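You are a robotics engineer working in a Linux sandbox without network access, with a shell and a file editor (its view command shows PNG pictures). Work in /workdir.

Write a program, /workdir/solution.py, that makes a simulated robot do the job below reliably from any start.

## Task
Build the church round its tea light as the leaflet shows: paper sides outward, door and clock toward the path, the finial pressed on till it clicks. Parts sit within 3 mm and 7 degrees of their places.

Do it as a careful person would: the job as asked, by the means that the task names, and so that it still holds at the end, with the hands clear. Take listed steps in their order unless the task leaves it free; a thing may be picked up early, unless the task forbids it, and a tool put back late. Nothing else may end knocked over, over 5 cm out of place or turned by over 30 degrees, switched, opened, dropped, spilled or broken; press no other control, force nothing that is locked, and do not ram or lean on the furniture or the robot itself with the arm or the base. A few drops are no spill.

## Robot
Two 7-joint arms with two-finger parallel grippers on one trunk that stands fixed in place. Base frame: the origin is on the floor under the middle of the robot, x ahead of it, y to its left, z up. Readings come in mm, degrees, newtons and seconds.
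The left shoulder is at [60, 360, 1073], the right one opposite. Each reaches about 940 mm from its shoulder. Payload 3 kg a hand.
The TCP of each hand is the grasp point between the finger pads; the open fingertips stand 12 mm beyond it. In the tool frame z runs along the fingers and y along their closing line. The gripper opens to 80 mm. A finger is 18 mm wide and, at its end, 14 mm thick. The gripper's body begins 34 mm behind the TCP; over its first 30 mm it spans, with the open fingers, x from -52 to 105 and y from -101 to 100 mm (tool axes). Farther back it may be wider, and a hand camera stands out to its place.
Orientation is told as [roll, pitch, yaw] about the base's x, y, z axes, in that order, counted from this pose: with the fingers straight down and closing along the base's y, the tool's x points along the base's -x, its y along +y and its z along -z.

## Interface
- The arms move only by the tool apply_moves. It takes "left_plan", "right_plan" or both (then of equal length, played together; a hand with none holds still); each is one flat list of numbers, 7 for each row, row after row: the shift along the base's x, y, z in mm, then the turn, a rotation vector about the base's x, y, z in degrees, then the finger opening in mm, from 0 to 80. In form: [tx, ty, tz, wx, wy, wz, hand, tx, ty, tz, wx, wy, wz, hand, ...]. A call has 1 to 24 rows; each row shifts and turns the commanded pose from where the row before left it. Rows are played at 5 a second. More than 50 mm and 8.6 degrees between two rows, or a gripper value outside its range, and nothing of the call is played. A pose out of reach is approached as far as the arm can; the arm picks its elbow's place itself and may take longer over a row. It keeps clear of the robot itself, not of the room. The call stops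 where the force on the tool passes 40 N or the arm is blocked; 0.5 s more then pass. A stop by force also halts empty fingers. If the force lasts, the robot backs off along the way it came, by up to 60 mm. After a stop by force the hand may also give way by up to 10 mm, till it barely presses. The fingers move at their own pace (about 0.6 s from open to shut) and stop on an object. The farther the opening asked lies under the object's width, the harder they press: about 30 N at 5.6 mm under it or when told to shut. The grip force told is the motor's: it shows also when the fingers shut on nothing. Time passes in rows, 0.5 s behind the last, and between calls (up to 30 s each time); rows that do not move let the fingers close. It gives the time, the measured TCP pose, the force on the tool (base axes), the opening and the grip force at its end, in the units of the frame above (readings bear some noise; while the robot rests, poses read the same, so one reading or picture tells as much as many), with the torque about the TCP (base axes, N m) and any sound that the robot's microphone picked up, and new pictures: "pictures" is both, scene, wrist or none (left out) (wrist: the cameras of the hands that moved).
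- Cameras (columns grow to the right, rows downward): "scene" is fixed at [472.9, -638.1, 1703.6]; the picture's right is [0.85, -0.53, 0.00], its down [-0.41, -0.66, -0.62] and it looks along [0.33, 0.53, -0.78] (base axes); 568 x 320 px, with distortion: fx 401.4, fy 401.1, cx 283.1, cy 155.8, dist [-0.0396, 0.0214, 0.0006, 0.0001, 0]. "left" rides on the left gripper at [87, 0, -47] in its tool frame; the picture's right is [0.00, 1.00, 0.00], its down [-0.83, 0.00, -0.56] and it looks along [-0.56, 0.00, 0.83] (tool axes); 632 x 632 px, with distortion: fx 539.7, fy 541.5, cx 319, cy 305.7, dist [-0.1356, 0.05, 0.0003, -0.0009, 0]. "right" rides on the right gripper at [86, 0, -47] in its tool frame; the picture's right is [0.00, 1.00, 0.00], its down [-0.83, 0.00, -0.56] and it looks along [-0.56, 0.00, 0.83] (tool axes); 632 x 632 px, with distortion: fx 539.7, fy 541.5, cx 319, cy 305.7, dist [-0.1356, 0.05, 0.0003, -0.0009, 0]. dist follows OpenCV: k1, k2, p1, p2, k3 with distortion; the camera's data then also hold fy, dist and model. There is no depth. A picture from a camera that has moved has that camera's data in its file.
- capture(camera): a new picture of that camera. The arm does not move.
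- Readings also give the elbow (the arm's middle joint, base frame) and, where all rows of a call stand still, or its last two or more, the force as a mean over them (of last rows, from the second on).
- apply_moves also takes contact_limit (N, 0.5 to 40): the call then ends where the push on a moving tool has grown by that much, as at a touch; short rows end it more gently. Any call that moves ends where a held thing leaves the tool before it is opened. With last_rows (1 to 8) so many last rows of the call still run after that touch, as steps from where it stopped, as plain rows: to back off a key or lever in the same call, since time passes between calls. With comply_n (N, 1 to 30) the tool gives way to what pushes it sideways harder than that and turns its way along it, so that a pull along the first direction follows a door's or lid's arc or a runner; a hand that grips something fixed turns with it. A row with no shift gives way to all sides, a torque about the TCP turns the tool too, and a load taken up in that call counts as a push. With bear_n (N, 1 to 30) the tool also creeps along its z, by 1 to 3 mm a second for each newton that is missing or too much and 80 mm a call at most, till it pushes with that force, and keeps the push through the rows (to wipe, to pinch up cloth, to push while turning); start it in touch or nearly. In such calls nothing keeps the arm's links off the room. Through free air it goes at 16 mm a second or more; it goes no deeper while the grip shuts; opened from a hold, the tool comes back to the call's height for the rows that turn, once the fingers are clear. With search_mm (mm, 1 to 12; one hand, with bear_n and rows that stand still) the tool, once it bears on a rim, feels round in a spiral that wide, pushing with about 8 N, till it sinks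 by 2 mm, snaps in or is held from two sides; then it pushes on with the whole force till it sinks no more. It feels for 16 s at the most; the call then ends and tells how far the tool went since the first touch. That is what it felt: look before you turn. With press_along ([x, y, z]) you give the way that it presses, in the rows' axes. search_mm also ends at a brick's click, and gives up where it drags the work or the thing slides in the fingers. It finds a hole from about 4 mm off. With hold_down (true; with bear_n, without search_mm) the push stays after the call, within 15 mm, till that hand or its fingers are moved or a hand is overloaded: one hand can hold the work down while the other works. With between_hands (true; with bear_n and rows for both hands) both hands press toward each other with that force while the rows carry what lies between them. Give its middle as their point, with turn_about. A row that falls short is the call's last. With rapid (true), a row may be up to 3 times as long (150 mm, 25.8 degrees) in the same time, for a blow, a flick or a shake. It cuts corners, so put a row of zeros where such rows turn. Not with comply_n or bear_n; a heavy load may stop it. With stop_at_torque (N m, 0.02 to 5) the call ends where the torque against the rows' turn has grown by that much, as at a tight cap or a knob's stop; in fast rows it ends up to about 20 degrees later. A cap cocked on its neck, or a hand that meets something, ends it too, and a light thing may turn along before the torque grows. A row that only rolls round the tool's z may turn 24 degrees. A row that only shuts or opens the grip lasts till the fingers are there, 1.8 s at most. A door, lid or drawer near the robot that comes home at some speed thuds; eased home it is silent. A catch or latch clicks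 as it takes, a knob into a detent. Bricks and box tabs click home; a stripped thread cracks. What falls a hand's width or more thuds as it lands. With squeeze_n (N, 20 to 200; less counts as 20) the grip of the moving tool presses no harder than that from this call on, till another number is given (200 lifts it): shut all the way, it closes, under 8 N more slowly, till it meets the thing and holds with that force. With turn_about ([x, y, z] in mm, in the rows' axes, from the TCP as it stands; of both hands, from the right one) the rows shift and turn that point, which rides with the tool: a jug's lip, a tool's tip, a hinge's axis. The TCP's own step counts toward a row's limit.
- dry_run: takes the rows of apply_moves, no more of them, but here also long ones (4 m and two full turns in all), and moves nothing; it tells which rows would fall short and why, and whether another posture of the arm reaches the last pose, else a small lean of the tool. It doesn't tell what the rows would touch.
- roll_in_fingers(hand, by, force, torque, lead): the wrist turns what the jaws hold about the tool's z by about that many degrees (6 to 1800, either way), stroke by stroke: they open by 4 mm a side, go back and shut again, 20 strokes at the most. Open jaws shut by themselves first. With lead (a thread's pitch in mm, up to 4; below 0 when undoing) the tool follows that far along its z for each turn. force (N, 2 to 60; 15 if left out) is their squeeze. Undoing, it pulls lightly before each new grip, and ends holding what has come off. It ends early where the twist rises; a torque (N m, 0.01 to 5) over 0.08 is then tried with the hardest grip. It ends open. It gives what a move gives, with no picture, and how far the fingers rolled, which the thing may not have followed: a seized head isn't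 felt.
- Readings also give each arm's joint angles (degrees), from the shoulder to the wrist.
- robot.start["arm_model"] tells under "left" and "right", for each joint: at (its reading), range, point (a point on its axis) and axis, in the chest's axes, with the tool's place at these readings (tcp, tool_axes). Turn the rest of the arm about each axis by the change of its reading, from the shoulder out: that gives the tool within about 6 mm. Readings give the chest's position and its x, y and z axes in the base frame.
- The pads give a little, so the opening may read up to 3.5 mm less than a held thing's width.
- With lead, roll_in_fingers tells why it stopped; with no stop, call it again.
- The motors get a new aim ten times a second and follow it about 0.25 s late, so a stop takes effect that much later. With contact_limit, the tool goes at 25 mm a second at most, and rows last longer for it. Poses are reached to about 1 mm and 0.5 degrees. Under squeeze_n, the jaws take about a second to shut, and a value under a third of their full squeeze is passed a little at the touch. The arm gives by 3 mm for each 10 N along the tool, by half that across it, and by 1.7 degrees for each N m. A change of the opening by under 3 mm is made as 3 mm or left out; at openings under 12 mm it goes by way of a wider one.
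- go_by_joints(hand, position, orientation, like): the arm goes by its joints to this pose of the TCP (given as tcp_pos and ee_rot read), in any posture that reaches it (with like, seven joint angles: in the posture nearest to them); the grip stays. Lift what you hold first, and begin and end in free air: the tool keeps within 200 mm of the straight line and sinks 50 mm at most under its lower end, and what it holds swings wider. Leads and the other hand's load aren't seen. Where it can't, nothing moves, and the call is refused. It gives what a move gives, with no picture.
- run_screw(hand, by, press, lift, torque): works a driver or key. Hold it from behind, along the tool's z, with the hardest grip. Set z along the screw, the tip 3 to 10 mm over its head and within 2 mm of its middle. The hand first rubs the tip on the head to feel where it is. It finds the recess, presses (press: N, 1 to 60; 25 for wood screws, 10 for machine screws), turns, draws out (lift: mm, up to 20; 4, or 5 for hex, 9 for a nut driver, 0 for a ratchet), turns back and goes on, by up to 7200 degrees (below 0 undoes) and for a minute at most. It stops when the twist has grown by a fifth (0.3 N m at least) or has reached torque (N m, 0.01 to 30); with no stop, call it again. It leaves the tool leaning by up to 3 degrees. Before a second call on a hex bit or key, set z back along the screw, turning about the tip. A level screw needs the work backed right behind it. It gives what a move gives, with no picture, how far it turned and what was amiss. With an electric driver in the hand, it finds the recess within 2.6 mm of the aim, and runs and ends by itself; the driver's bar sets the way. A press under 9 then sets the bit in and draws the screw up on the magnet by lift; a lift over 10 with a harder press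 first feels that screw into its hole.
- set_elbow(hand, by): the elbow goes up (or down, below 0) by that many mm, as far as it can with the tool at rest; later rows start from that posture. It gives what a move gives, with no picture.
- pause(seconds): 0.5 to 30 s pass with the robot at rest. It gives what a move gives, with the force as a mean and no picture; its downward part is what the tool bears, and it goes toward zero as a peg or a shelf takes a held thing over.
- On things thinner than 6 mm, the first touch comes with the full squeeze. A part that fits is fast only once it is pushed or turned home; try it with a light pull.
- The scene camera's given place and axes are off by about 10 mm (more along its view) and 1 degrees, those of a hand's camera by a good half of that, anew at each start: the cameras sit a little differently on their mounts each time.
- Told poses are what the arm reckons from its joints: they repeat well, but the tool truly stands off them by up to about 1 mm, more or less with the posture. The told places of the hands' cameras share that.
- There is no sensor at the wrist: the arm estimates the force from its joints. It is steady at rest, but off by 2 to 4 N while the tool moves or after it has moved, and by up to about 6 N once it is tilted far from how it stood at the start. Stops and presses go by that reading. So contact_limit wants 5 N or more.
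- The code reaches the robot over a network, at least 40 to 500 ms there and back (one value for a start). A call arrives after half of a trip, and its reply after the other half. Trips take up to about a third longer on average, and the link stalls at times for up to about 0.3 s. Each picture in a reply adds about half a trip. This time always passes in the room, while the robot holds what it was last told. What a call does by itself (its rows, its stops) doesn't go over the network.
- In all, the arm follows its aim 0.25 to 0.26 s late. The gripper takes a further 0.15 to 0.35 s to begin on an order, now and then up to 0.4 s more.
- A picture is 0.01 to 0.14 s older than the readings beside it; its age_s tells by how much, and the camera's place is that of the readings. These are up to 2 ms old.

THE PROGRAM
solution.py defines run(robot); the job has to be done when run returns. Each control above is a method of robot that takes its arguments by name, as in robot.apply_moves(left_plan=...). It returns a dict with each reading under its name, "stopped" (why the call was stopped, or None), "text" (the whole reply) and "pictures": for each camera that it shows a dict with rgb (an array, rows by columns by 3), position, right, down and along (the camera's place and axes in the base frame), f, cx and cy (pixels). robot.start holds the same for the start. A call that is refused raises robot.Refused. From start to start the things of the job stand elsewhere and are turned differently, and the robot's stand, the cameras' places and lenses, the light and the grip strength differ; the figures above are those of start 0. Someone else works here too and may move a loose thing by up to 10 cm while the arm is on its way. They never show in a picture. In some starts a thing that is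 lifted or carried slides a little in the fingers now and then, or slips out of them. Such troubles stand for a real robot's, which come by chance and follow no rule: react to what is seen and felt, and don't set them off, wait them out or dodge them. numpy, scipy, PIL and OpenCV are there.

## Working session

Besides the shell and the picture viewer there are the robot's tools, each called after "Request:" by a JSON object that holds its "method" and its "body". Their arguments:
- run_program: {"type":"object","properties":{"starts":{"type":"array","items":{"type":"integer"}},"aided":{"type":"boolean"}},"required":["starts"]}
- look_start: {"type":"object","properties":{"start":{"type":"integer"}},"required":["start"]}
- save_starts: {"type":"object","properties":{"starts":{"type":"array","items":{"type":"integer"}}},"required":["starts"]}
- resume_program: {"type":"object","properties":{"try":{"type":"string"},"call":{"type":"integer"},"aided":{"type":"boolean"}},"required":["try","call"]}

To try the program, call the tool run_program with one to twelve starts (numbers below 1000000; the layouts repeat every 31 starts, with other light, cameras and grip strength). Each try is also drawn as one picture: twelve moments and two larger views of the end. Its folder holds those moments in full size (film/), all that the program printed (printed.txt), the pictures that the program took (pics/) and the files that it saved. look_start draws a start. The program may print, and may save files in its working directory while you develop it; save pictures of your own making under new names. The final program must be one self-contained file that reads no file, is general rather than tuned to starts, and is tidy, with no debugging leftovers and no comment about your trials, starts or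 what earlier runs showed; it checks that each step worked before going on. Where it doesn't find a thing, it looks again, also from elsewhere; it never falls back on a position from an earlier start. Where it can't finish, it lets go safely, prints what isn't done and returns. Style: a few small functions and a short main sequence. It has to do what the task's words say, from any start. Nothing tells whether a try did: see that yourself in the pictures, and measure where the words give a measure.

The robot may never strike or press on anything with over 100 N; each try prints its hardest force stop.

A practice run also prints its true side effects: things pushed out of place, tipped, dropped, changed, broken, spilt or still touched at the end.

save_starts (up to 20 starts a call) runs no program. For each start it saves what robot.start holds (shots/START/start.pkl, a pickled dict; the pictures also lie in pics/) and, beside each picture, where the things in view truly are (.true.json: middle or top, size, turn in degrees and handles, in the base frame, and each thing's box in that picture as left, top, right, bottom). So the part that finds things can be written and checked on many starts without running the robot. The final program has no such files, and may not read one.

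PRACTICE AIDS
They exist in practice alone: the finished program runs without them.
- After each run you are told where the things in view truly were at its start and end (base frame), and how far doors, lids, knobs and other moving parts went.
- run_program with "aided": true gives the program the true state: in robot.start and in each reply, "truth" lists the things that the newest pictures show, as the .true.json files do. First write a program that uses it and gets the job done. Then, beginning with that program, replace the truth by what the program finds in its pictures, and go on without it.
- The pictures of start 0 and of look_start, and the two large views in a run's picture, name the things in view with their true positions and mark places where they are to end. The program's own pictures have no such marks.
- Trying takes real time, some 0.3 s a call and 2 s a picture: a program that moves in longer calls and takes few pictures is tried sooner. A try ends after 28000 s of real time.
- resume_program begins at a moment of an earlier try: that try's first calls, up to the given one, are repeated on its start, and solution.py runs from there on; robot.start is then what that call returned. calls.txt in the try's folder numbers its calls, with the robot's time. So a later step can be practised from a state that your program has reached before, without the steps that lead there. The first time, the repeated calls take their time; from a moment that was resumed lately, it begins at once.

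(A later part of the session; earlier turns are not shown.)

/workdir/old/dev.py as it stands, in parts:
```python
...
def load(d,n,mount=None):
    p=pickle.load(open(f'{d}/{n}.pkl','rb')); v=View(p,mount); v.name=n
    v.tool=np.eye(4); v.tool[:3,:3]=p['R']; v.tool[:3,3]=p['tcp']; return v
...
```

```bash
cd /workdir; cat src/p7_bench.py src/p9_main.py; cat x_log.py build.py lg.sh
```

```text
# ---------------------------------------------------------------- the things on the table

Grip = collections.namedtuple("Grip", "pose width cost")
UPRIGHT = [np.eye(4)]


def grips(width, height, tilts, yaws=(0,), out=0.0, y=0.0, cost=0.0):
    """Tool poses on a part. The wrist leans away from the camera for a positive tilt, and out shifts it that way."""
    return [Grip(pose((0, y, 0), yaw=yaw) @ pose((np.copysign(out, tilt), 0, height), pitch=tilt) @ DOWN,
                 width, cost + (tilt / 60) ** 2) for yaw in yaws for tilt in tilts]


class Thing:
    """Something on the table. Its pose T is None while it is unknown or in a hand; on is what it rides on.
    A part goes depth deep into its seat, a pose on the base, which is measured on the thing named anchor."""

    def __init__(self, name, shape, turns=1, grips=(), seat=None, depth=8, anchor="base", rests=UPRIGHT):
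        self.name, self.shape, self.grips, self.rests = name, shape, grips, rests
        self.seat, self.depth, self.anchor = seat, depth, anchor
        self.turns = np.array([pose(yaw=360 * i / turns) for i in range(turns)])
        self.flat = shape in (WALL, BLUE_GABLE, DOOR_GABLE)
        self.T, self.on, self.last, self.lost, self.done, self.misses = None, None, None, False, False, 0


def kit():
    """The parts in the leaflet's order."""
    two, four, tilts = (0, 180), (0, 90, 180, 270), (0, -15, 15, -30, 30, 45)
    wall = (grips(6, 57, (0, -15, 15), two) + grips(6, 61, (-30, 30), two, 27.5) + grips(6, 60, (-40, 40), two, 24)
            + grips(6, 60, (50,), two, 21))
    gable = grips(6, 98, tilts[:5], two) + grips(6, 92, (-45, -38, 38, 45, 52, 60), two, 10)
    tree = grips(36, 48, (-35, 35), out=3) + grips(36, 44, (-40, 40, -45, 45, 50))
    return [
        Thing("tea light", TEA_LIGHT, 24, grips(38, 21.5, (0,)) + grips(38, 23, tilts[1:]), pose((0, 0, 13))),
        Thing("first window wall", WALL, 1, wall, pose((48, 0, 20), yaw=90), 62),
        Thing("second window wall", WALL, 1, wall, pose((-48, 0, 20), yaw=-90), 62),
        Thing("blue window gable", BLUE_GABLE, 1, gable, pose((0, 52, 20), yaw=180), 62),
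        Thing("red door gable", DOOR_GABLE, 1, gable, pose((0, -52, 20)), 62),
        Thing("roof", ROOF, 1, grips(34, 75, tilts, (90, 270), y=STUB), pose((0, 0, 85)), 12),
        Thing("clock block", CLOCK, 1, grips(34, 19, tilts + (60,), four), pose((0, STUB, 168)), anchor="roof"),
        Thing("belfry", BELFRY, 4, grips(34, 38, tilts + (60,)), pose((0, STUB, 198)), anchor="clock block"),
        Thing("spire", SPIRE, 4, grips(34, 17, (-30, 30, 35, 40, 45), out=9), pose((0, STUB, 238)), anchor="belfry"),
        Thing("finial", FINIAL, 24, grips(19, 18, (-90, -75, -60, -45, -20, 20, 45), out=6.5), pose((0, STUB, 293)),
              anchor="spire", rests=[pose((0, 0, 9), pitch=94) @ pose((0, 0, -15))] + UPRIGHT),
        Thing("first tree", TREE, 24, tree, pose((98, -30, 13))),
        Thing("second tree", TREE, 24, tree, pose((-98, -30, 13)))]


class Bench:
    """The arms, and all that is known of the table."""

    def __init__(self, robot):
        self.arms = [Arm(robot, "right"), Arm(robot, "left")]
        self.parts, self.base, self.holder = kit(), Thing("base", BASE), Thing("wall holder", HOLDER)
        self.things = [self.base, self.holder] + self.parts
        self.table, self.lookouts, self.places, self.clicked = 1000.0, {}, [], False

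    def named(self, name):
        return next(thing for thing in self.things if thing.name == name)

    def other(self, arm):
        return self.arms[arm is self.arms[0]]

    def standing(self, *but):
        return [(thing.shape, thing.T) for thing in self.things if thing.T is not None and thing not in but]

    def around(self, *but):
        """All that may hide something in a picture."""
        return self.standing(*but) + [(arm.load.shape, arm.tool @ arm.hold) for arm in self.arms if arm.load]

    def riders(self, thing):
        return [rider for rider in self.things if rider.on is thing and rider.T is not None]

    def whole(self, thing):
        """A thing's shape with all that rides on it. At first the holder is taken to be full."""
        if thing is self.holder and thing.T is None:
            return HOLDER.bearing([(WALL, pose((0, y, 6))) for y in SLOTS])
        return thing.shape.bearing([(rider.shape, inv(thing.T) @ rider.T) for rider in self.riders(thing)])

    def room(self, *but):
        return Room(self.table, self.standing(*but))

    def airspace(self):
        """The room for travel, in which the whole table counts as crowded with things of unknown place."""
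        return Room(self.table + 125, self.standing())

    def shift(self, thing, T):
        """Note a thing's new pose; what rides on it goes along."""
        for rider in self.riders(thing):
            rider.T = T @ inv(thing.T) @ rider.T
        thing.T, thing.last, thing.lost = T, carry(T, thing.shape.middle), False


# ---------------------------------------------------------------- moving about and looking

LOOKOUT = pose((560, 0, 1300), pitch=8) @ DOWN
EYE = np.array([[87.0, 0, -47]])


def posture_of(arm, tool):
    return arm.chain.solve(tool[None])[0][0]


def swing_over(arm, room, posture, opening=None):
    """Go up till the hand is clear, set the fingers, swing over, and come down into the posture."""
    above = clearing(arm, room, arm.joints)[0][2, 3] - arm.chain.forward(arm.joints[None])[0][0, 2, 3]
    if above > 1:
        arm.go(raised(arm.aim, above))
    if opening is not None:
        arm.set_grip(opening)
    for step in route(arm, room, clearing(arm, room, posture)[1]):
        arm.swing(step)
    goal = arm.chain.forward(posture[None])[0][0]
    if gap(arm.tool, goal)[0] > 4:
        arm.descend(goal)


def park(bench, arm):
    if not arm.parked:
        swing_over(arm, bench.airspace(), posture_of(arm, pose((330, arm.side * 520, 1300)) @ DOWN))
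        arm.parked = True


def travel(bench, arm, posture, opening=None):
    """Bring one arm into a posture, with the other one out of its way."""
    park(bench, bench.other(arm))
    arm.parked = False
    swing_over(arm, bench.airspace(), posture, opening)


def look_along(bench, bearing):
    """The picture from high up along a bearing, in degrees from straight ahead."""
    if bearing not in bench.lookouts:
        arm = bench.arms[bearing > 0]
        travel(bench, arm, posture_of(arm, pose(yaw=bearing) @ LOOKOUT))
        bench.lookouts[bearing] = arm.look()
    return bench.lookouts[bearing]


def sights(point, distance, tilts=(0, -25, 25), yaws=range(0, 360, 20)):
    """Tool poses from which the hand's camera looks at a point."""
    back = pose((0.56 * distance - 87, 0, 47 - 0.83 * distance))
    return np.array([pose(point, 0, tilt, yaw) @ DOWN @ back for tilt in tilts for yaw in yaws])


def look_at(bench, point, distance, worth):
    """A picture of a point, from the place in reach that the function worth rates best; none if there is none."""
    tools, room, options = sights(point, distance), bench.airspace(), []
    worths = np.array([worth(eye) for eye in spread(tools, EYE)[:, 0]])
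    for arm in (arm for arm in bench.arms if arm.calibrated):
        cost, postures = rate(arm, room, tools, 80, 0)
        cost += arm.parked + 3 * bool(arm.load) - 6 * worths + np.where(room.blocks(arm, postures, 12), np.inf, 0)
        options.append((cost.min(), arm, postures[cost.argmin()]))
    cost, arm, posture = min(options, key=first)
    if cost == np.inf:
        return []
    travel(bench, arm, posture, None if arm.load else 80)
    return [arm.look()]


def look_from(bench, side, point, distance):
    return look_at(bench, point, distance, lambda eye: unit(eye - point) @ unit(side))


def slant(point):
    """The side from which the robot sees a point at half a right angle."""
    return UP - unit(point * [1, 1, 0])


# ---------------------------------------------------------------- the survey

TIP = np.array([10.0, 0, 3])


def find_base(bench):
    for bearing in (-8, -28, -48, -68, 8, 28, 48, 68):
        view = look_along(bench, bearing)
        middle = view.ground([view.centre], 900)[0]
        for level in (0, 30, -30, 60, -60):
            for merit, T in find([view], BASE, UPRIGHT, 1, middle + level * UP, 300, [], 1, rise=15):
                note("base", "base", [view], BASE, T, [], share=merit)
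                if merit > 0.6 and view.inside(view.project(T[None, :3, 3]), 130)[0]:
                    bench.base.T, bench.table = T, T[2, 3]
                    return
    raise Trouble("the church's base is nowhere to be seen")


def find_leaflets(bench, views):
    """Note the boards that stand behind the work, leaning away from the robot."""
    centre = bench.base.T[:3, 3]
    bench.things = [thing for thing in bench.things if thing.shape is not LEAFLET]
    for merit, T in find(views, LEAFLET, UPRIGHT, 1, centre, 700, bench.standing(), 5, 1):
        away = unit(T[:2, 3] - centre[:2]) + unit(T[:2, 3])
        if merit > 0.4 and T[:2, 1] @ unit(away) > 0.7:
            bench.things.append(Thing("leaflet", LEAFLET))
            bench.things[-1].T = T


def base_in(view, T):
    """The base's pose in the frame of a camera that has not been measured yet."""
    pivot, twists = pose(BASE.middle), grid((25, 25, 20, 0, 0, 3), (2.5, 2.5, 4, 1, 1, 1.5))
    starts = search([view], BASE, [T], pivot, twists, 3)
    T, share = best_fit([view], BASE, starts, pivot, (3, 3, 3, 1, 1, 1), (), (8, 6, 4, 3, 2, 2))
    note("cal", "base", [view], BASE, T, [], share=share)
    return inv(view.camera) @ T


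def tips_in(view, opening):
    """The point between the fingertips in the camera's frame, and the share of their edges that was found."""
    shape, view.blinds = tip_shape(opening), []
    starts = search([view], shape, [view.tool], pose(TIP), grid((3, 3, 3, 0, 0, 0), 0.5), 1.5, (), 2)
    T, share = best_fit([view], shape, starts, pose(TIP), (3, 3, 3, 0.2, 0.2, 0.2), (), (4, 3, 2, 2))
    note("tips", "tips", [view], shape, T, [], share=share)
    return carry(inv(view.camera) @ T, TIP), share


def adjust_mount(bench, arm, views, bases, tips):
    """Set the camera's mount and the base's pose so that all that was seen agrees; False if it cannot."""
    def unpack(x):
        return arm.mount @ twist(x[:6]), bench.base.T @ twist(np.r_[x[6:9], 0, 0, x[9]])

    def misses(x):
        mount, T = unpack(x)
        rows = [untwist(inv(T) @ view.tool @ mount @ seen) * [1, 1, 1, 3, 3, 3] for view, seen in zip(views, bases)]
        rows += [2 * (carry(mount, tip) - TIP) for tip in tips]
        return np.concatenate(rows + [x[:6] / 30, [x[8] * bench.other(arm).calibrated]])

    result = least_squares(misses, np.zeros(10), loss="soft_l1")
    note("mount", arm.name, x=result.x, worst=abs(result.fun[:-7]).max())
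    if abs(result.fun[:-7]).max() > 3:
        return False
    arm.mount[:], bench.base.T = unpack(result.x)
    bench.table = bench.base.T[2, 3]
    return True


def calibrate(bench, arm):
    """Measure how the hand's camera sits on its mount, on the base from several sides and on the fingertips."""
    tools = sights(bench.base.T[:3, 3] + 40 * UP, 280)
    cost, postures = rate(arm, bench.airspace(), tools, 80, 0)
    if (cost < 2).sum() < 6:
        return
    chosen, views = [cost.argmin()], []
    for _ in range(3):
        apart = np.min([np.linalg.norm((tools - tools[i])[:, :3, :3] * [1, 0, 3], axis=(1, 2)) for i in chosen], 0)
        chosen.append(np.where(cost < 2, apart - 0.3 * cost, -9).argmax())
    for i in sorted(chosen, key=lambda i: postures[i, 6]):
        travel(bench, arm, postures[i], None if views else 44)
        views.append(arm.look())
    bases = [base_in(view, bench.base.T) for view in views]
    if adjust_mount(bench, arm, views, bases, []):
        tips = [tips_in(view, arm.opening) for view in views]
        adjust_mount(bench, arm, views, bases, [tip for tip, share in tips if share > 0.6])
        arm.calibrated = True


def identify(bench, thing, poses, views):
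    """Among poses of a painted part, the one at which its painting shows, or the only one not ruled out."""
    others, mark = bench.around(thing), thing.shape.marks[-1]
    for attempt in range(6):
        scores = [painted(views, thing.shape, T, others) for T in poses]
        left = [T for T, score in zip(poses, scores) if not 0 <= score < 0.15]
        note("identify", thing.name, scores=scores)
        if max(scores) > 0.5 or len(left) < 2:
            return left[0] if len(left) == 1 else poses[np.argmax(scores)]
        T = sorted(left, key=lambda T: -T[:2, 1] @ T[:2, 3])[attempt % len(left)]
        views = views + look_at(bench, carry(T, mark.middle), 240 + 25 * attempt, lambda eye: unhidden(
            eye, facing(eye, thing.shape, T), others).sum() / len(thing.shape.dots[mark.paint]))
    raise Trouble(f"the front of the {thing.name} is not to be seen")


def empty_slots(bench, thing):
    slots = [bench.holder.T @ pose((0, y, 6), yaw=yaw) for y in SLOTS for yaw in (0, 180)]
    return [slot for slot in slots if all(gap(T, slot)[0] > 16 for _, T in bench.standing(thing, bench.holder))]


def seek(bench, thing, views, centre, radius, least):
    """Find a thing in pictures with a least merit, near a point or, for a wall, in the holder."""
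    others = bench.around(thing, *bench.riders(thing))
    if thing.flat:
        slot = identify(bench, thing, empty_slots(bench, thing), views)
        near = best_views(views, carry(slot, thing.shape.middle), others)
        merit, T = locate(near, thing.shape, [slot], others, (4, 0, 0, 0, 0, 0), (2, 0.3, 0.3, 0.01, 0.01, 0.3))
        along = (inv(slot) @ T)[0, 3]
        found = [(merit, slot @ pose((along if abs(along) > 2 else 0, 0, 0)))]
    else:
        turns = 4 if thing.shape is CLOCK else len(thing.turns)
        found = find(views, bench.whole(thing), thing.rests, turns, np.r_[centre[:2], bench.table], radius, others, 9)
    note("seek", thing.name, share=found[0][0] if found else 0, rest=[m for m, _ in found[1:2]])
    merit, T = found[0] if found else (0, None)
    if merit < (0.45 if thing.flat or thing is bench.holder else least):
        thing.last = T[:3, 3] if merit > 0.45 else thing.last
        return False
    if thing.shape is CLOCK:
        T = identify(bench, thing, [T @ pose(yaw=yaw) for yaw in (0, 90, 180, 270)], views)
    bench.shift(thing, T)
    thing.on = bench.holder if thing.flat else None
    return True


def hunt(bench, thing):
    """Look for a thing where it was last, then all round the base."""
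    round_base = [(330, 0), (-330, 0), (250, 170), (-250, 170), (450, 100), (-450, 100), (250, -70), (-250, -70)]
    points = [carry(bench.base.T, (x, y, 0)) for x, y in round_base]
    if thing.flat or thing.last is not None:
        last = np.r_[(bench.holder if thing.flat else thing).last[:2], bench.table]
        points = [last] * 2 + sorted(points, key=lambda point: np.linalg.norm(point - last))[:0 if thing.flat else 8]
    for i, point in enumerate(points):
        views = look_from(bench, slant(point) if i % 2 else UP, point, 390)
        if views and seek(bench, thing, views, point, 260, 0.55):
            return
    raise Trouble(f"the {thing.name} is nowhere to be seen")


def survey(bench):
    """Find the base, measure both cameras on it, and find all the rest."""
    for arm in bench.arms:
        arm.go(raised(arm.tool, LOOKOUT[2, 3] - arm.tool[2, 3]), 30)
    find_base(bench)
    bearing = np.degrees(np.arctan2(bench.base.T[1, 3], bench.base.T[0, 3]))
    views = [look_along(bench, side * b) for side in (-1, 1) for b in range(8, 90, 20) if abs(side * b - bearing) < 38]
    find_leaflets(bench, views)
    for arm in bench.arms[::-1]:
        calibrate(bench, arm)
    if not any(arm.calibrated for arm in bench.arms):
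        raise Trouble("no camera could be measured")
    bench.shift(bench.base, bench.base.T)
    find_leaflets(bench, views)
    order = [HOLDER, WALL, DOOR_GABLE, BLUE_GABLE, ROOF, SPIRE, BELFRY, TEA_LIGHT, FINIAL, CLOCK, TREE]
    for thing in sorted([bench.holder] + bench.parts, key=lambda thing: order.index(thing.shape)):
        if not seek(bench, thing, views, bench.base.T[:3, 3], 540, 0.65):
            hunt(bench, thing)
    bench.places = [part.T[:3, 3] for part in bench.parts]


# ---------------------------------------------------------------- measuring anew


def measure(bench, thing, views, span, rise=0):
    """The best pose of a thing within span of where it was, and how well its edges and its paints show there."""
    shape, pivot, others = thing.shape, level_pivot(thing.shape, thing.T), bench.around(thing)
    if thing is bench.holder:
        shape, others = bench.whole(thing), bench.around(thing, *bench.riders(thing))
    turn = 0 if len(thing.turns) > 4 and lean(thing.T) < 20 else min(2 * span, 40 * span / np.ptp(shape.corners))
    starts = search(views, shape, [thing.T], pivot, grid((span, span, rise, 0, 0, turn), (1, 1, 2, 1, 1, 2)), 2, others)
    T, share = best_fit(views, shape, [thing.T] + starts, pivot, (3, 3, 0.3, 0.01, 0.01, 3), others)
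    paint = likeness(views, shape, T, others)[0]
    note("measure", thing.name, views, shape, T, others, share=share, paint=paint, step=gap(thing.T, T))
    return T, share, paint


def refit(bench, thing, views, span, least):
    """Measure a thing anew. It is lost if less than a least share of its edges shows; each miss asks for less."""
    T, share, paint = measure(bench, thing, views, span)
    if (paint if thing.shape is TREE else share) < least * 0.85 ** thing.misses:
        thing.misses += 1
        raise Lost(f"the {thing.name} is not where it was", thing, thing.on or thing)
    bench.shift(thing, T)


def settled(bench, thing, views):
    """Whether a part stands where it was put. Doubt is met with more pictures."""
    middle, seen = carry(thing.T, thing.shape.middle), []
    outward = unit((middle - bench.base.T[:3, 3]) * [1, 1, 0])
    for side in (slant(middle) + outward, UP + outward, None):
        if views:
            for span in (0, 4):
                T, share, paint = measure(bench, thing, views, span, 2 * span)
                if share + paint > 1.1 and gap(T, thing.T)[0] < 3.5:
                    return True
                seen.append((share + paint, T))
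        views = [] if side is None else look_from(bench, side, middle, 260)
    merit, T = max(seen, key=first, default=(0, thing.T))
    bench.shift(thing, T)
    thing.lost = merit < 1.1
    return False
# ---------------------------------------------------------------- the job


def back_off(bench):
    """After a mishap, bring the hands up, the empty ones open."""
    for arm in bench.arms:
        if not arm.parked:
            if not arm.load:
                arm.set_grip(max(arm.grip, arm.opening + 10))
            arm.move(raised(arm.aim, 30), 10)


def regain(bench, thing):
    """Find a lost thing: a part on its seat, if it was last seen there, else wherever it is."""
    seat = None if thing.seat is None else bench.base.T @ thing.seat
    if seat is not None and np.linalg.norm((carry(seat, thing.shape.middle) - thing.last)[:2]) < 15:
        bench.shift(thing, seat)
        thing.on, thing.done = bench.base, settled(bench, thing, [])
    if thing.lost:
        thing.on = None if thing.on is bench.base else thing.on
        hunt(bench, thing)


def advance(bench, part, mishaps):
    """Take the next step toward having a part in its seat; mishaps counts those with it so far."""
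    loaded = [arm for arm in bench.arms if arm.load]
    lost = [thing for thing in bench.things if thing.lost]
    if lost:
        regain(bench, lost[0])
    elif loaded:
        measure_hold(bench, loaded[0])
        put(bench, loaded[0], plan_put(bench, loaded[0], loaded[0].load is part and mishaps % 2 == 1))
    elif part.done:
        press_home(bench, part)
    else:
        pick_plan, put_plan = plan_carry(bench, part)
        pick(bench, part, pick_plan)
        put(bench, pick_plan.arm, put_plan)


def undone(bench):
    return [part for part in bench.parts if not part.done or (part.shape is FINIAL and not bench.clicked)]


def build(bench):
    """Seat the parts in their order, trying again after a mishap."""
    steps, mishaps = collections.Counter(), collections.Counter()
    while undone(bench):
        part = undone(bench)[0]
        steps[part] += 1
        try:
            advance(bench, part, mishaps[part])
        except Trouble as trouble:
            note("TROUBLE", part.name, why=str(trouble))
            mishaps[part] += 1
            if mishaps[part] > 6:
                raise Trouble(f"{part.name}: {trouble}") from trouble
            with contextlib.suppress(Lost):
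                back_off(bench)
        if steps[part] > 16:
            raise Trouble(f"{part.name}: it does not stay in its place")


def set_down(bench, arm):
    """Lay the load down on a free place where the kit lay."""
    room = bench.room()
    tools = np.array([pose(np.r_[place[:2], bench.table + 20]) @ DOWN for place in bench.places])
    cost, postures = rate(arm, room, tools, 80, 130)
    if cost.min() < np.inf:
        travel(bench, arm, postures[cost.argmin()])
        arm.move(tools[cost.argmin()], 3, contact_limit=7)
        let_go(arm)


def clear_hands(bench):
    for arm in sorted(bench.arms, key=lambda arm: arm.parked):
        with contextlib.suppress(Trouble):
            if arm.load:
                set_down(bench, arm)
    for arm in bench.arms:
        with contextlib.suppress(Trouble):
            park(bench, arm)


def run(robot):
    bench = Bench(robot)
    try:
        survey(bench)
        build(bench)
    except Trouble as trouble:
        print(f"Not done: {', '.join(part.name for part in undone(bench))} ({trouble}).")
    clear_hands(bench)
import sys,pickle,time,traceback
sys.stdout=open('log.txt','w',buffering=1)
np.set_printoptions(precision=1,suppress=True,linewidth=200)
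NOTES=[];KEPT=[];LAST={}
def keep(when,arm,view,bench,thing=None):
    thing=thing or arm.load
    KEPT.append(dict(when=when,name=thing.name,n=len(NOTES),pic=dict(rgb=view.rgb,f=view.focal[0],fy=view.focal[1],cx=view.centre[0],cy=view.centre[1],dist=view.dist),vtool=view.tool,mount=view.mount.copy(),
        tool=arm.tool,hold=arm.hold,opening=arm.opening,arm=arm.name,truth=LAST.get('truth'),things=[(t.name,None if t.T is None else t.T.copy()) for t in bench.things]))
    if when in('hover','shown'):
        T=arm.tool@arm.hold;sh=arm.load.shape;m=carry(T,sh.middle)
        c=[t for t in LAST.get('truth',[]) if 'size' in t and abs(t['size'][2]-np.ptp(sh.corners[:,2]))<1.5]
        if c:
            t=min(c,key=lambda t:np.linalg.norm(t['centre']-m))
            if abs(t['centre']-m).max()>2.2 or abs(t['tilt']-lean(T))>1.6: print('  SLID',np.round(t['centre']-m,1),'tilt',t['tilt'],round(lean(T)))
    if when=='placed':
        sh=thing.shape;m=carry(thing.T,sh.middle);c=[t for t in LAST.get('truth',[]) if 'size' in t and abs(t['size'][2]-np.ptp(sh.corners[:,2]))<1.5]
        if c:
            t=min(c,key=lambda t:np.linalg.norm(t['centre']-m))
            if abs(t['centre']-m).max()>2.5 or t['tilt']>2: print('  OFF',np.round(t['centre']-m,1),'tilt',t['tilt'])
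class Logged:
    def __init__(s,r): s.r=r;s.start=r.start;s.Refused=r.Refused;s.f=open('moves.txt','w',buffering=1);s.n=0;s.seen={};s.t=open('tape.pkl','wb');pickle.dump(dict(r.start),s.t)
    def __getattr__(s,k):
        def call(**a):
            try: r=getattr(s.r,k)(**a)
            except s.Refused: pickle.dump((k,None),s.t);raise
            pickle.dump((k,dict(r)),s.t);s.t.flush();s.n+=1;h=a.get('hand') or a.get('camera') or ('left' if 'left_plan' in a else 'right');LAST['n']=s.n
            print(s.n,k[:5],h,r.get('t'),r.get(h+'_tcp_pos'),r.get(h+'_ee_rot'),r.get(h+'_joint angles'),r.get(h+'_opening'),r.get(h+'_contact_force'),r.get('heard',''),(r['stopped'] or '')[:90],file=s.f)
            if r.get('heard'): print('  HEARD',r['heard'],s.n)
            if 'out of reach' in r['text']: print('  REACH',s.n)
            if r.get('pictures') and r.get('truth'):
                LAST['truth']=r['truth']
                print('   truth',[(t['name'],t['centre'],t['yaw'],t['tilt']) for t in r['truth'] if 'size' in t and 'tilt' in t],file=s.f)
                for t in r['truth']:
                    if 'size' not in t or 'centre' not in t or t['name'] in('window wall','snowy tree','leaflet'): continue
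                    c=np.array(t['centre']);o=s.seen.get(t['name']);inhand=any(np.linalg.norm(c-r[g+'_tcp_pos'])<70 and r[g+'_grip_force']>8 for g in('left','right'))
                    if o is not None and not inhand and np.linalg.norm(o-c)>7: print('  MOVED',t['name'],o,c,'tilt',t.get('tilt'),'call',s.n)
                    s.seen[t['name']]=None if inhand else c
            return r
        return call
def fmt(b): return b if isinstance(b,(str,bool)) else np.round(b,1) if np.ndim(b) else round(float(b),2)
def note(kind,name,views=(),shape=None,T=None,others=(),**k):
    if kind in('plan','replan','TROUBLE'): print(kind,name,LAST.get('n'),*[fmt(b) for b in k.values()])
    elif kind not in('base','cal','tips','seek','identify','painted') or (k.get('share',1)<.6 and kind!='base'): print(' ',len(NOTES) if views else '',kind,*[fmt(b) for b in k.values()],name if kind=='seek' else '')
    for v in views:
        px=v.edges(shape,T,others)[1]
        im=cv2.resize(np.ascontiguousarray(v.rgb[:,:,::-1]),None,fx=1.5,fy=1.5,interpolation=cv2.INTER_CUBIC)
        for p in px: cv2.circle(im,tuple(np.round(((p+.5)*1.5-.5)*16).astype(int)),14,(255,0,255),-1,cv2.LINE_AA,4)
        cv2.imwrite(f'n{len(NOTES):03d}_{kind}_{name.replace(" ","_")}.jpg',im[::-1,::-1]);NOTES.append(0)
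plain_run=run
def run(robot):
    t0=time.process_time()
    try: plain_run(Logged(robot))
    except Exception: print('CRASH',traceback.format_exc()[-700:])
    print('cpu',round(time.process_time()-t0))
    pickle.dump(KEPT,open('kept.pkl','wb'))
import sys,glob
parts=sorted(glob.glob('/workdir/src/p*.py'))
lim=sys.argv[2] if len(sys.argv)>2 else '9'
txt='\n\n'.join(open(f).read().rstrip('\n')+'\n' for f in parts if f.split('/')[-1][1]<=lim)
if len(sys.argv)>1 and sys.argv[1]!='-': txt+='\n\n'+open(sys.argv[1]).read()
open('/workdir/solution.py','w').write(txt)
compile(txt,'solution.py','exec');print(len(txt.split('\n')),'lines')
for d in "$@"; do echo "== $d"; sed 's/  */ /g; s/\[ /[/g; s/ \]/]/g' runs/$d/log.txt | grep -v "^ mount" | sed 's/ grip / g/; s/ measure / m/; s/ window//; s/ False//; s/ True/!/; s/ hold / h/; s/ down / d/; s/^plan //; s/\b0\.\([0-9]\)/.\1/g; s/\.0\b//g' | cut -c1-200 | awk '/^ /{printf "%s|",$0;next}{printf "\n%s|",$0}'; echo; done
```

```bash
cd /workdir; cat src/p8_carry.py; cat dev.py nv.py t1.py
```

```text
# ---------------------------------------------------------------- planning a carry

Pick = collections.namedtuple("Pick", "arm grip start posture")
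Put = collections.namedtuple("Put", "end posture seated")
PICK_RISE = 65


def spare_room(thing):
    """How far each open finger keeps from a part."""
    return 5 if thing.flat else 8


def depth_of(thing, seated):
    return thing.depth if seated else 12 * thing.flat


def best_carry(bench, room, thing, start, end, seated):
    """The easiest way to take a part from one pose to another in one grip: its cost, the pick and the put."""
    best = (np.inf, None, None)
    for arm in (arm for arm in bench.arms if arm.calibrated):
        picks, pick_tools, pick_postures = grasp_options(arm, room, thing, start, spare_room(thing), PICK_RISE)
        if picks.min() < best[0]:
            puts, put_tools, put_postures = grasp_options(arm, room, thing, end, 3.5, depth_of(thing, seated) + 15)
            cost = picks + puts + [grip.cost for grip in thing.grips]
            i = cost.argmin()
            hold = inv(thing.grips[i].pose)
            best = min(best, (cost[i], Pick(arm, thing.grips[i], pick_tools[i] @ hold, pick_postures[i]),
                              Put(put_tools[i] @ hold, put_postures[i], seated)), key=first)
    return best


def stands(bench, room, thing):
    """Free places where a part can be stood: for a wall in the holder, else where the kit lay or on the base."""
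    if thing.flat:
        return empty_slots(bench, thing)
    places = [(a + b) / 2 for a in bench.places for b in bench.places if np.linalg.norm(a - b) < 200]
    places = list({tuple(np.rint(place[:2] / 35)): np.r_[place[:2], bench.table] for place in places}.values())
    places += list(carry(bench.base.T, [(x, y, 20) for x in (-98, 98) for y in (20, 50)]))
    yaws = [0] if len(thing.turns) > 4 else range(0, 360 // len(thing.turns), 45)
    poses = np.array([pose(place, yaw=yaw) for place in places for yaw in yaws])
    return list(poses[~room.hits(spread(raised(poses, 11), skins(thing.shape.solids, 8)), 14)])


def direct_carry(bench, thing, seat):
    return best_carry(bench, bench.room(thing), thing, thing.T, seat, True)


def staged_carry(bench, thing, seat):
    """The carry to a stand from which another grip can take the part on to its seat."""
    room, best = bench.room(thing), (np.inf, None, None)
    options = sorted(stands(bench, room, thing), key=lambda T: gap(T, thing.T)[0] + gap(T, seat)[0])
    for tried, stand in enumerate(options):
        onward = best_carry(bench, room, thing, stand, seat, True)[0]
        if onward < best[0]:
            cost, pick_plan, put_plan = best_carry(bench, room, thing, thing.T, stand, False)
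            best = min(best, (cost + onward, pick_plan, put_plan), key=first)
        if best[0] < 2 + tried / 2:
            break
    return best


def plan_carry(bench, thing):
    """The next pick and put for a part. It changes places with its like, if that one is easier to bring."""
    twins = [part for part in bench.parts if part.shape is thing.shape and not part.done]
    for planner in (direct_carry, staged_carry):
        cost, pick_plan, put_plan, twin = min(
            ((*planner(bench, twin, bench.base.T @ thing.seat), twin) for twin in twins), key=first)
        if cost < np.inf:
            note("plan", thing.name, arm=pick_plan.arm.name[0], cost=cost, tilt=round(180 - lean(pick_plan.grip.pose)), via=not put_plan.seated)
            thing.T, twin.T, thing.on, twin.on = twin.T, thing.T, twin.on, thing.on
            thing.last, twin.last = twin.last, thing.last
            return pick_plan, put_plan
    raise Trouble("it is out of reach")


def plan_put(bench, arm, seated):
    """A put for the load as it is held now: into its seat, if that is asked for and in reach, else on a stand."""
    thing, room = arm.load, bench.room()
    ends = [bench.base.T @ thing.seat] if seated else stands(bench, room, thing)
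    ends = (np.reshape(ends, (-1, 1, 4, 4)) @ thing.turns).reshape(-1, 4, 4)
    cost, postures = rate(arm, room, ends @ inv(arm.hold), arm.opening + 7, depth_of(thing, seated) + 15)
    cost += np.linalg.norm(ends[:, :3, 3] - thing.last, axis=1) / 100
    note("replan", thing.name, cost=cost.min(initial=np.inf), via=not seated)
    if cost.min(initial=np.inf) < np.inf:
        return Put(ends[cost.argmin()], postures[cost.argmin()], seated)
    if seated:
        return plan_put(bench, arm, False)
    raise Trouble("there is no place to put it")


# ---------------------------------------------------------------- holding

SHOW = pose((450, 0, 1290)) @ DOWN


def squared(tool, T, hold):
    """How a part that is seen at T sits in the fingers, which let it differ from hold only in the pads' plane."""
    return twist(untwist(inv(tool) @ T @ inv(hold)) * [1, 0, 1, 0, 1, 0]) @ hold


def fit_hold(arm, view, wide):
    """The hold that best explains a picture of the load, and the share of its edges that was found."""
    shape, pivot, starts = arm.load.shape, inv(arm.hold), [arm.tool @ arm.hold]
    fingers = [(hand_shape(round(arm.opening), False), arm.tool)]
    if wide:
        guesses = [arm.tool @ twist(step) @ arm.hold for step in grid((8, 0, 8, 0, 40, 0), (8, 1, 8, 1, 10, 1))]
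        starts += search([view], shape, guesses, pivot, grid((4, 0, 4, 0, 5, 0), (1, 1, 1, 1, 2.5, 1)), 2, fingers, 5)
    T, share = best_fit([view], shape, starts, pivot, (3, 0.5, 3, 0.2, 3, 0.2), fingers)
    note("hold", arm.load.name, [view], shape, T, fingers, share=share, step=untwist(inv(arm.tool) @ T @ pivot)[[0, 2, 4]])
    return squared(arm.tool, T, arm.hold), share


def watch_hold(arm, view):
    """Follow a slight slide of the load by the hand's own camera, which sees walls only edge-on and trees not well."""
    if arm.load.shape is not TREE:
        hold, share = fit_hold(arm, view, False)
        off = max(gap(inv(hold), inv(arm.hold)))
        if share < 0.3 or off > 5:
            raise Trouble("it has slid in the fingers")
        if share > 0.6 and off > 1 and not arm.load.flat:
            arm.hold = hold


def measure_hold(bench, arm):
    """Measure how the load sits in the fingers; a wall or a tree is shown to the other hand's camera."""
    watcher = bench.other(arm)
    if watcher.calibrated and (arm.load.flat or arm.load.shape is TREE):
        travel(bench, arm, posture_of(arm, SHOW))
        sight = sights(carry(arm.tool @ arm.hold, arm.load.shape.middle), 290, [-50], [-90 * watcher.side])[0]
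        watcher.parked = False
        swing_over(watcher, bench.airspace(), posture_of(watcher, sight))
        view = watcher.look()
    else:
        view = arm.look()
    hold, share = fit_hold(arm, view, True)
    keep("shown", arm, view, bench)
    if share > 0.4 and max(gap(inv(hold), inv(arm.hold))) > 1.5:
        arm.hold = hold


# ---------------------------------------------------------------- picking and putting

NEAR_MISSES = ((0, 0), (1.3, 0), (-1.3, 0), (0, 1.3), (0, -1.3))


def pick(bench, thing, plan):
    """Measure a part from above, take it and lift it."""
    arm, turn, hold, foot = plan.arm, inv(thing.T) @ plan.start, inv(plan.grip.pose), thing.T[:3, 3]
    if thing.shape is TREE:
        refit(bench, thing, look_from(bench, slant(foot), foot + 25 * UP, 210), 6, 0.4)
    travel(bench, arm, plan.posture, plan.grip.width + 2 * spare_room(thing))
    view, from_aside = arm.look(), thing.T
    keep("pick", arm, view, bench, thing)
    refit(bench, bench.holder if thing.on is bench.holder else thing, [view], 10, 0.4 if thing.shape is TREE else 0.7)
    if thing.shape is TREE and gap(from_aside, thing.T)[0] < 7:
        thing.T = from_aside
    tool = thing.T @ turn @ plan.grip.pose
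    if not all(arm.move(raised(tool, height), 5, contact_limit=8) for height in (45, 6, 0)):
        raise Lost("the fingers met something", thing, thing.on or thing)
    arm.set_grip(0)
    note("grip", thing.name, opening=arm.opening)
    if not -4 < arm.opening - plan.grip.width < 2:
        raise Lost("the fingers did not close on it", thing, thing.on or thing)
    arm.load, arm.hold = thing, squared(arm.tool, thing.T @ turn, hold)
    thing.T, thing.on = None, None
    arm.go(raised(tool, PICK_RISE), 10)


def push_down(arm, level):
    """Go down gently till the tool is at a level or gets no farther; gives how far short it came to rest."""
    short = np.inf
    for _ in range(4):
        arm.move(raised(arm.aim, level - 2.5 - arm.aim[2, 3]), 3, contact_limit=7)
        before, short = short, arm.tool[2, 3] - level
        note("down", "", short=short, push=arm.push, stop=bool(arm.reply["stopped"]))
        if short < 2 or before - short < 0.7:
            break
    return short


def lower(arm, tool, depth, sway):
    """Bring the load down, depth deep into its place, swaying at the mouth; gives how far short it came to rest."""
    for height in (9, 5, 3):
        arm.descend(raised(tool, depth + height))
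    if sway.any():
        heights = np.linspace(1.5, -2.5, 24)
        swings = np.sin(np.arange(24) * np.pi / 4) * np.clip(heights + 2.5, 0, 1)
        arm.trace([pose(sway * swing) @ raised(tool, depth + h) for h, swing in zip(heights, swings)], contact_limit=10)
    return push_down(arm, tool[2, 3])


def insert(bench, arm, plan):
    """Measure the load's place and lower the load into it, feeling round it on a miss; gives the part's pose."""
    thing, depth = arm.load, depth_of(arm.load, plan.seated)
    anchor = bench.named(thing.anchor) if plan.seated else bench.holder
    place = inv(anchor.T) @ plan.end
    for x, y in NEAR_MISSES[:3 if thing.flat else 5]:
        view = arm.look()
        keep("hover", arm, view, bench)
        watch_hold(arm, view)
        refit(bench, anchor, [view], 4, 0.55)
        end = anchor.T @ place
        tool = end @ pose((x, y, 0)) @ inv(arm.hold)
        if lower(arm, tool, depth, 1.5 * thing.flat * end[:3, 0]) < min(6, depth - 4.5):
            return end
        arm.go(raised(arm.aim, tool[2, 3] + depth + 15 - arm.aim[2, 3]), 5)
    raise Trouble("it does not go in")


def press(arm, floor, clicks):
    """Push down by small steps till the push is hard, the tool has sunk to the floor, or, which gives True,
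    more than so many clicks have been heard."""
    for _ in range(24):
        if arm.clicks > clicks or arm.push > 28 or arm.tool[2, 3] < floor:
            break
        arm.move(raised(arm.aim, -1), 1)
        note("press", "", over=arm.tool[2, 3] - floor, push=arm.push, clicks=arm.clicks)
    arm.move(raised(arm.aim, max(0, arm.push) / 5), 2)
    return arm.clicks > clicks


def let_go(arm):
    arm.load = None
    arm.set_grip(arm.opening + 9)
    arm.go(raised(arm.aim, 45), 10)


def put(bench, arm, plan):
    """Bring the load to its seat or to a stand, let it go, and see that it stands there."""
    thing, end = arm.load, plan.end
    travel(bench, arm, plan.posture)
    clicks = arm.clicks
    if plan.seated or thing.flat:
        end = insert(bench, arm, plan)
    else:
        push_down(arm, (end @ inv(arm.hold))[2, 3] - 2)
    if thing.shape is FINIAL and plan.seated:
        bench.clicked = press(arm, (end @ inv(arm.hold))[2, 3] - 2, clicks)
    bench.shift(thing, end)
    thing.on = bench.base if plan.seated else bench.holder if thing.flat else None
    let_go(arm)
    view = arm.look()
    keep("placed", arm, view, bench, thing)
    if plan.seated:
        thing.done = settled(bench, thing, [view])


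def press_home(bench, finial):
    """Press the finial on with the shut fingers, their tips or their sides, till it clicks."""
    ways = [pose((0, 6, 42)) @ DOWN] + [pose((0, 6, 40), pitch=tilt) @ DOWN for tilt in (-90, 90)]
    tools, options = (finial.T @ finial.turns[:, None] @ np.array(ways)).reshape(-1, 4, 4), []
    for arm in (arm for arm in bench.arms if arm.calibrated):
        cost, postures = rate(arm, bench.room(finial), tools, 0, 25)
        options.append((cost.min() + arm.parked, arm, tools[cost.argmin()], postures[cost.argmin()]))
    cost, arm, tool, posture = min(options, key=first)
    if cost == np.inf:
        raise Trouble("its top is out of reach")
    travel(bench, arm, posture, 0)
    clicks = arm.clicks
    arm.move(raised(tool, 1), 2, contact_limit=8)
    bench.clicked = press(arm, tool[2, 3] - 3, clicks)
    arm.go(raised(arm.aim, 25), 10)
import pickle,glob,json,sys,time
import numpy as np, cv2
for f in sorted(glob.glob('/workdir/src/p*.py')): exec(open(f).read(),globals())
np.set_printoptions(precision=2,suppress=True,linewidth=180)
LOG=[]
def note(*a,**k): LOG.append((a[:2],k))
def keep(*a,**k): pass
class R: pass
NAME={'battery tea light':'tea light','church roof':'roof','snowy tree':'tree','church base':'base'}
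def tpose(t):
    if t['name']=='finial' and t['tilt']>20: return pose(list(t['centre'][:2])+[919],pitch=t['tilt'],yaw=t['yaw'])@pose((0,0,-15))
    T=pose(list(t['centre'][:2])+[t['foot_top_z'][0]],yaw=t['yaw'])
    return T@pose((0,-96,0)) if t['name']=='leaflet' else T
def truth_of(s):
    out=[]
    for f in glob.glob(f'/workdir/shots/{s%31}/pics/*.true.json'):
        d=json.load(open(f));d=d if isinstance(d,list) else d['things']
        out+=[t for t in d if 'size' in t and 'yaw' in t and not any(o['name']==t['name'] and o['centre']==t['centre'] for o in out)]
    return out
def blank(s):
    r=R();r.start=pickle.load(open(f'/workdir/shots/{s%31}/start.pkl','rb'));b=Bench(r)
    for a in b.arms: a.calibrated=not(s%31==19 and a.name=='left')
    return b
def layout(s):
    b=blank(s)
    for t in sorted(truth_of(s),key=lambda t:t["name"]!="wall holder"):
        if t['name']=='leaflet': b.things.append(Thing('leaflet',LEAFLET));b.things[-1].T=tpose(t);continue
        for th in b.things:
            if th.T is None and th.name.endswith(NAME.get(t['name'],t['name'])): b.shift(th,tpose(t));th.on=b.holder if th.flat else None;break
    b.table=910.;b.places=[p.T[:3,3] for p in b.parts if p.T is not None]
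    return b
def restore(s,k):
    b=blank(s)
    for t,(n,T) in zip(b.things,k['things']):
        if T is not None: b.shift(t,T)
    b.table=b.base.T[2,3]
    for t in b.parts:
        if t.T is not None: t.on=b.base if gap(t.T,b.base.T@t.seat)[0]<8 else b.holder if t.flat else None
    return b
def kview(k,fingers=True):
    return View(k['pic'],k['vtool'],k['mount'],[(hand_shape(round(k['opening']),False),k['tool'])] if fingers else [])
def draw(v,items,zoom=1,crop=None,half=None):
    im=cv2.resize(np.ascontiguousarray(v.rgb[:,:,::-1]),None,fx=zoom,fy=zoom,interpolation=cv2.INTER_CUBIC)
    for sh,T in items:
        for p in v.edges(sh,T)[1]: cv2.circle(im,tuple(np.round(((p+.5)*zoom-.5)*16).astype(int)),12 if zoom>1.5 else 8,(255,0,255),-1,cv2.LINE_AA,4)
    if crop is not None:
        c=v.project(np.array([crop],float))[0]*zoom;im=cv2.getRectSubPix(im,(2*half,2*half),(round(c[0])+.5,round(c[1])+.5))
    return np.ascontiguousarray(im[::-1,::-1])
def sheet(ims,out='my/a.png',cols=3):
    ims=list(ims)
    while len(ims)%cols: ims.append(ims[0]*0)
    cv2.imwrite(out,np.vstack([np.hstack(ims[i:i+cols]) for i in range(0,len(ims),cols)]))
import sys,glob,cv2,numpy as np
d=sys.argv[1];size=int(sys.argv[2]);ims=[]
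for n in sys.argv[3:]:
    f=sorted(glob.glob(f'runs/{d}/n{int(n):02d}_*')+glob.glob(f'runs/{d}/n{int(n):03d}_*'))[0];im=cv2.resize(cv2.imread(f),(size,size),interpolation=cv2.INTER_AREA)
    cv2.putText(im,f.split('/')[-1][:-4],(5,size-8),0,.6,(0,255,255),2);ims.append(im)
c=2 if len(ims) in(2,4) else min(3,len(ims))
while len(ims)%c: ims.append(ims[0]*0)
cv2.imwrite('my/a.png',np.vstack([np.hstack(ims[i:i+c]) for i in range(0,len(ims),c)]))
from dev import *
import os
for s in map(int,sys.argv[1:]):
    b=layout(s);out=f'{s}:';t0=time.time()
    for p in b.parts: p.done=p.T is None
    if b.holder.T is None: print(s,'no holder');continue
    for p in b.parts:
        if p.T is None: p.done=True
        if p.T is None: out+=f' {p.name[:3]}?';continue
        try:
            for _ in range(3):
                a,u=plan_carry(b,p);k=LOG[-1][1];out+=f' {p.name[:3]}{a.arm.name[0].upper()}{k["cost"]:.0f}'+('' if u.seated else '>')
                b.shift(p,u.end)
                if u.seated: break
        except Trouble as e: out+=f' {p.name[:3]}XXX';b.shift(p,b.base.T@p.seat)
        p.on=b.base;p.done=True
        if p.shape is FINIAL:
            ways=[pose((0,6,42))@DOWN]+[pose((0,6,40),pitch=t)@DOWN for t in(-90,90)]
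            out+=' press'+str(np.round([min(rate(a,b.room(p),p.T@p.turns@w,0,25)[0].min() for a in b.arms if a.calibrated) for w in ways],0))
    print(out,f'{time.time()-t0:.0f}s',flush=True)
```

```bash
cd /workdir; ls runs/022_start64 runs/022_start64/film; ls runs/022_start64/pics | wc -l; cat runs/022_start64/printed.txt | tail -5; tail -30 runs/022_start64/calls.txt | cut -c1-220
```

```text
runs/022_start64:
calls.txt
film
film.png
log.txt
pics
printed.txt
solution.py

runs/022_start64/film:
00_0s.png
01_57s.png
02_122s.png
03_221s.png
04_347s.png
05_535s.png
06_783s.png
07_968s.png
08_1199s.png
09_1559s.png
10_1918s.png
11_2347s.png
324
1134 2286.3 s apply_moves
1135 2288.4 s apply_moves
1136 2289.4 s apply_moves
1137 2291.8 s apply_moves
1138 2292.8 s apply_moves
1139 2294.2 s apply_moves
1140 2296.5 s apply_moves
1141 2297.6 s apply_moves
1142 2299.1 s apply_moves
1143 2300.0 s apply_moves
1144 2300.9 s apply_moves
1145 2305.6 s apply_moves
1146 2309.5 s apply_moves
1147 2312.2 s apply_moves
1148 2315.1 s apply_moves
1149 2317.1 s apply_moves
1150 2319.2 s apply_moves
1151 2320.2 s apply_moves
1152 2322.5 s apply_moves
1153 2323.9 s apply_moves
1154 2325.3 s apply_moves
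1155 2327.6 s apply_moves
1156 2328.7 s apply_moves
1157 2330.2 s apply_moves
1158 2331.3 s apply_moves
1159 2332.2 s apply_moves
1160 2336.9 s apply_moves
1161 2340.8 s apply_moves
1162 2343.5 s apply_moves
1163 2346.7 s apply_moves
```

View /workdir/runs/022_start64/film.png

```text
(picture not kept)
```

View /workdir/runs/022_start67/film.png

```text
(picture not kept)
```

```bash
cd /workdir; sh lg.sh 021_start70 | cut -c1-330 | head -20; cat > tp.py <<'E'
import pickle,sys
def tape(d):
    f=open(f'/workdir/runs/{d}/tape.pkl','rb');out=[('start',pickle.load(f))]
    while True:
        try: out.append(pickle.load(f))
        except EOFError: return out
if __name__=='__main__':
    t=tape(sys.argv[1]);h=sys.argv[2]
    for i in range(int(sys.argv[3]),int(sys.argv[4])):
        k,r=t[i];print(i,k[:5],r[h+'_tcp_pos'],r[h+'_ee_rot'],r[h+'_contact_force'],r[h+'_moment'],r[h+'_opening'],bool(r['stopped']))
E
python3 -c "
from tp import *
t=tape('021_start70');print(t[60][1]['text']);print(t[60][1].keys())"
```

```text
== 021_start70

tea light 51 r  | MOVED church roof [772. -256. 955.] [832. -305. 955.] tilt 0 call 56| 17 m0.9 .87 [.4 .7] | g36.2 | 18 h0.7 [-.1 -.2 -.9] | 19 m0.98 .07 [.3 0.] | d[.1 -.2 .3] 5.5 | 20 m0.84 .25 [.3 .2] | 21 m0.95 .82 [.7 .1] |
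first wall 79 l 1.19 30| 22 m0.99 .93 [.6 .2] | g5.4 | refused [3. 20. 2. 84. 30. 70. 97.] [41. 27. -3. 67. -19. 62. -136.] | refused [3. 20. 2. 76. 29. 77. 101.] [41. 27. -3. 77. -20. 53. -133.] | refused [3. 20. 2. 76. 29. 77. 101.] [41. 27. -3. 67. -19. 62. -136.] | refused [2. 22. 2. 66. 28. 84. 104.] [22. 18. -1. 83. 2. 64.
first wall 120 r  | 28 m0.95 .44 [8.8 .1] | g5.5 | SLID [4.1 .3 2.7] tilt 0 0| 29 h0.8 [2. .2 1.] | 30 m0.93 .13 [.4 .1] | d[.1 .4 59.7] 1.4! | d[.6 .1 59.6] 1.5! | SLID [4. -.1 2.9] tilt 0 0| 31 h0.84 [1.9 0. 1.2] | 32 m0.94 .14 [.3 .1] | d[-.2 .1 59.7] 2! | d[-.3 .3 59.7] 1.2! | SLID [4.4 .3 2.4] tilt 0 0| 33 h0.81 [2. .1 1.3]
TROUBLE first wall 159 it does not go in| 35 h0.9 [3.1 -2.8 .3] | SLID [-3.8 .3 2.6] tilt 0 0|
replan first wall 166 .31| 36 h0.99 [.4 .5 -.2] | 37 m0.96 .1 [.6 .1] | d[-.4 .1 .7] .8! | 38 m0.88 .28 [.4 0.] |
second wall 179 l 5.15 30!| 39 m0.98 .9 [.3 .1] | g5.4 | refused [2. 31. 2. 58. 28. 83. 103.] [28. 30. -6. 67. -22. 100. -57.] | 40 h0.94 [-.1 -.2 -.6] | 41 m1 .96 [.3 .1] | d[.2 -.3 -.4] .5! |
second wall 209 l 1.19 30| 42 m0.88 .94 [.6 .1] | g5.4 | refused [4. 19. 1. 84. 31. 70. 97.] [34. 15. -3. 86. -18. 54. -141.] | refused [4. 20. 1. 77. 30. 76. 100.] [33. 16. -3. 94. -20. 46. -138.] | refused [4. 20. 1. 77. 30. 76. 100.] [34. 15. -3. 86. -18. 54. -141.] | refused [3. 21. 0. 67. 29. 84. 104.] [18. 13. -1. 90. 3. 6
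blue gable 251 l 2.57 38!| 48 m0.96 .65 [.1 .1] | g5.5 | 49 h0.94 [-.9 .4 .4] | 50 m0.99 .46 [.4 .1] | d[-.1 .6 -.1] 5.5 |
blue gable 277 l 1.39 30| 51 m0.99 .97 [.4 0.] | g5.4 | 52 h0.89 [1. -1.6 .2] | 53 m0.91 .88 [.4 0.] | d[.3 -.6 .1] 3.3 | 54 m0.96 .74 [.5 .1] |
red door gable 304 l .17 15| 55 m0.96 .94 [.5 0.] | g5.5 | 56 h0.99 [-.9 .1 -.4] | 57 m0.95 .77 [.4 .1] | d[-.1 -.3 -.3] 4.1 | 58 m0.98 .51 [.5 .3] |
roof 329 r  | 59 m0.09 .2 [8.2 1.4] |
TROUBLE roof 339 the roof is not where it was|
roof 344 r  | 60 m0.92 .84 [.1 .1] | g33.6 | 61 h0.85 [.3 -.2 .1] | 62 m1  [.9 .1] | d[-.5 -.2 .1] 3.4 | 63 m0.91  [.4 .1] | 64 m0.93 .75 [.4 0.] |
clock block 371 r  | 65 m1 .85 [.5 .1] | g33.5 | 66 h0.92 [-.2 -.4 -.7] | 67 m0.86 .42 [.6 .1] | d[.5 .5 -.4] 3.7 | 68 m0.89 .85 [.5 .1] |
belfry 393 r  | 69 m1 .79 [.5 0.] | g33 | 70 h0.71 [-.3 -.2 -.8] | 71 m0.9 .69 [.7 .1] | d[.2 -.2 5.5] -1.4! | d[-.3 -.3 -.1] 1.8 | 72 m0.94 .71 [.6 .4] |
spire 417 r 1.03 30| 73 m0.95 .85 [.7 .1] | g33.5 | 74 h0.9 [-.6 -.1 .2] | 75 m0.93 .81 [.5 .1] | d[-.4 -.1 -.2] 3.3 | 76 m0.98 .84 [.9 .1] |
finial 441 r 3.08 90| 77 m0.89 .76 [.7 .1] | g17.3 | 78 h0.73 [.5 -1.1 2.3] | 79 m0.93  [.9 .2] | d[-.7 .1 .7] 4.4 | press 2.42 6.6  | press 2.22 8.4  | press 2.22 10.5  | press 1.92 12.1  | press 1.92 12.3  | HEARD snap 469| press 1.02 14.5 1 | 80 m0.74 .18 [1. 1.5] | 81 m0.87 .62 [1. 0.] |
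first tree 478 r .52 35| 82 m0.67 .9 [.5 .2] | 83 m0.62 .94 [1.9 .9] | g34.3 | refused [44. 42. 5. 51. -6. 53. -176.] [25. 26. 3. 59. 15. 79. -42.] | refused [44. 42. 5. 51. -6. 53. -176.] [24. 26. 4. 59. 15. 79. -42.] | refused [44. 42. 5. 51. -6. 53. -176.] [24. 26. 4. 59. 15. 79. -42.] | refused [44. 42. 5. 51. -6. 53. -176.]Traceback (most recent call last):
  File "<string>", line 3, in <module>
    t=tape('021_start70');print(t[60][1]['text']);print(t[60][1].keys())
  File "/workdir/tp.py", line 3, in tape
    f=open(f'/workdir/runs/{d}/tape.pkl','rb');out=[('start',pickle.load(f))]
FileNotFoundError: [Errno 2] No such file or directory: '/workdir/runs/021_start70/tape.pkl'
```

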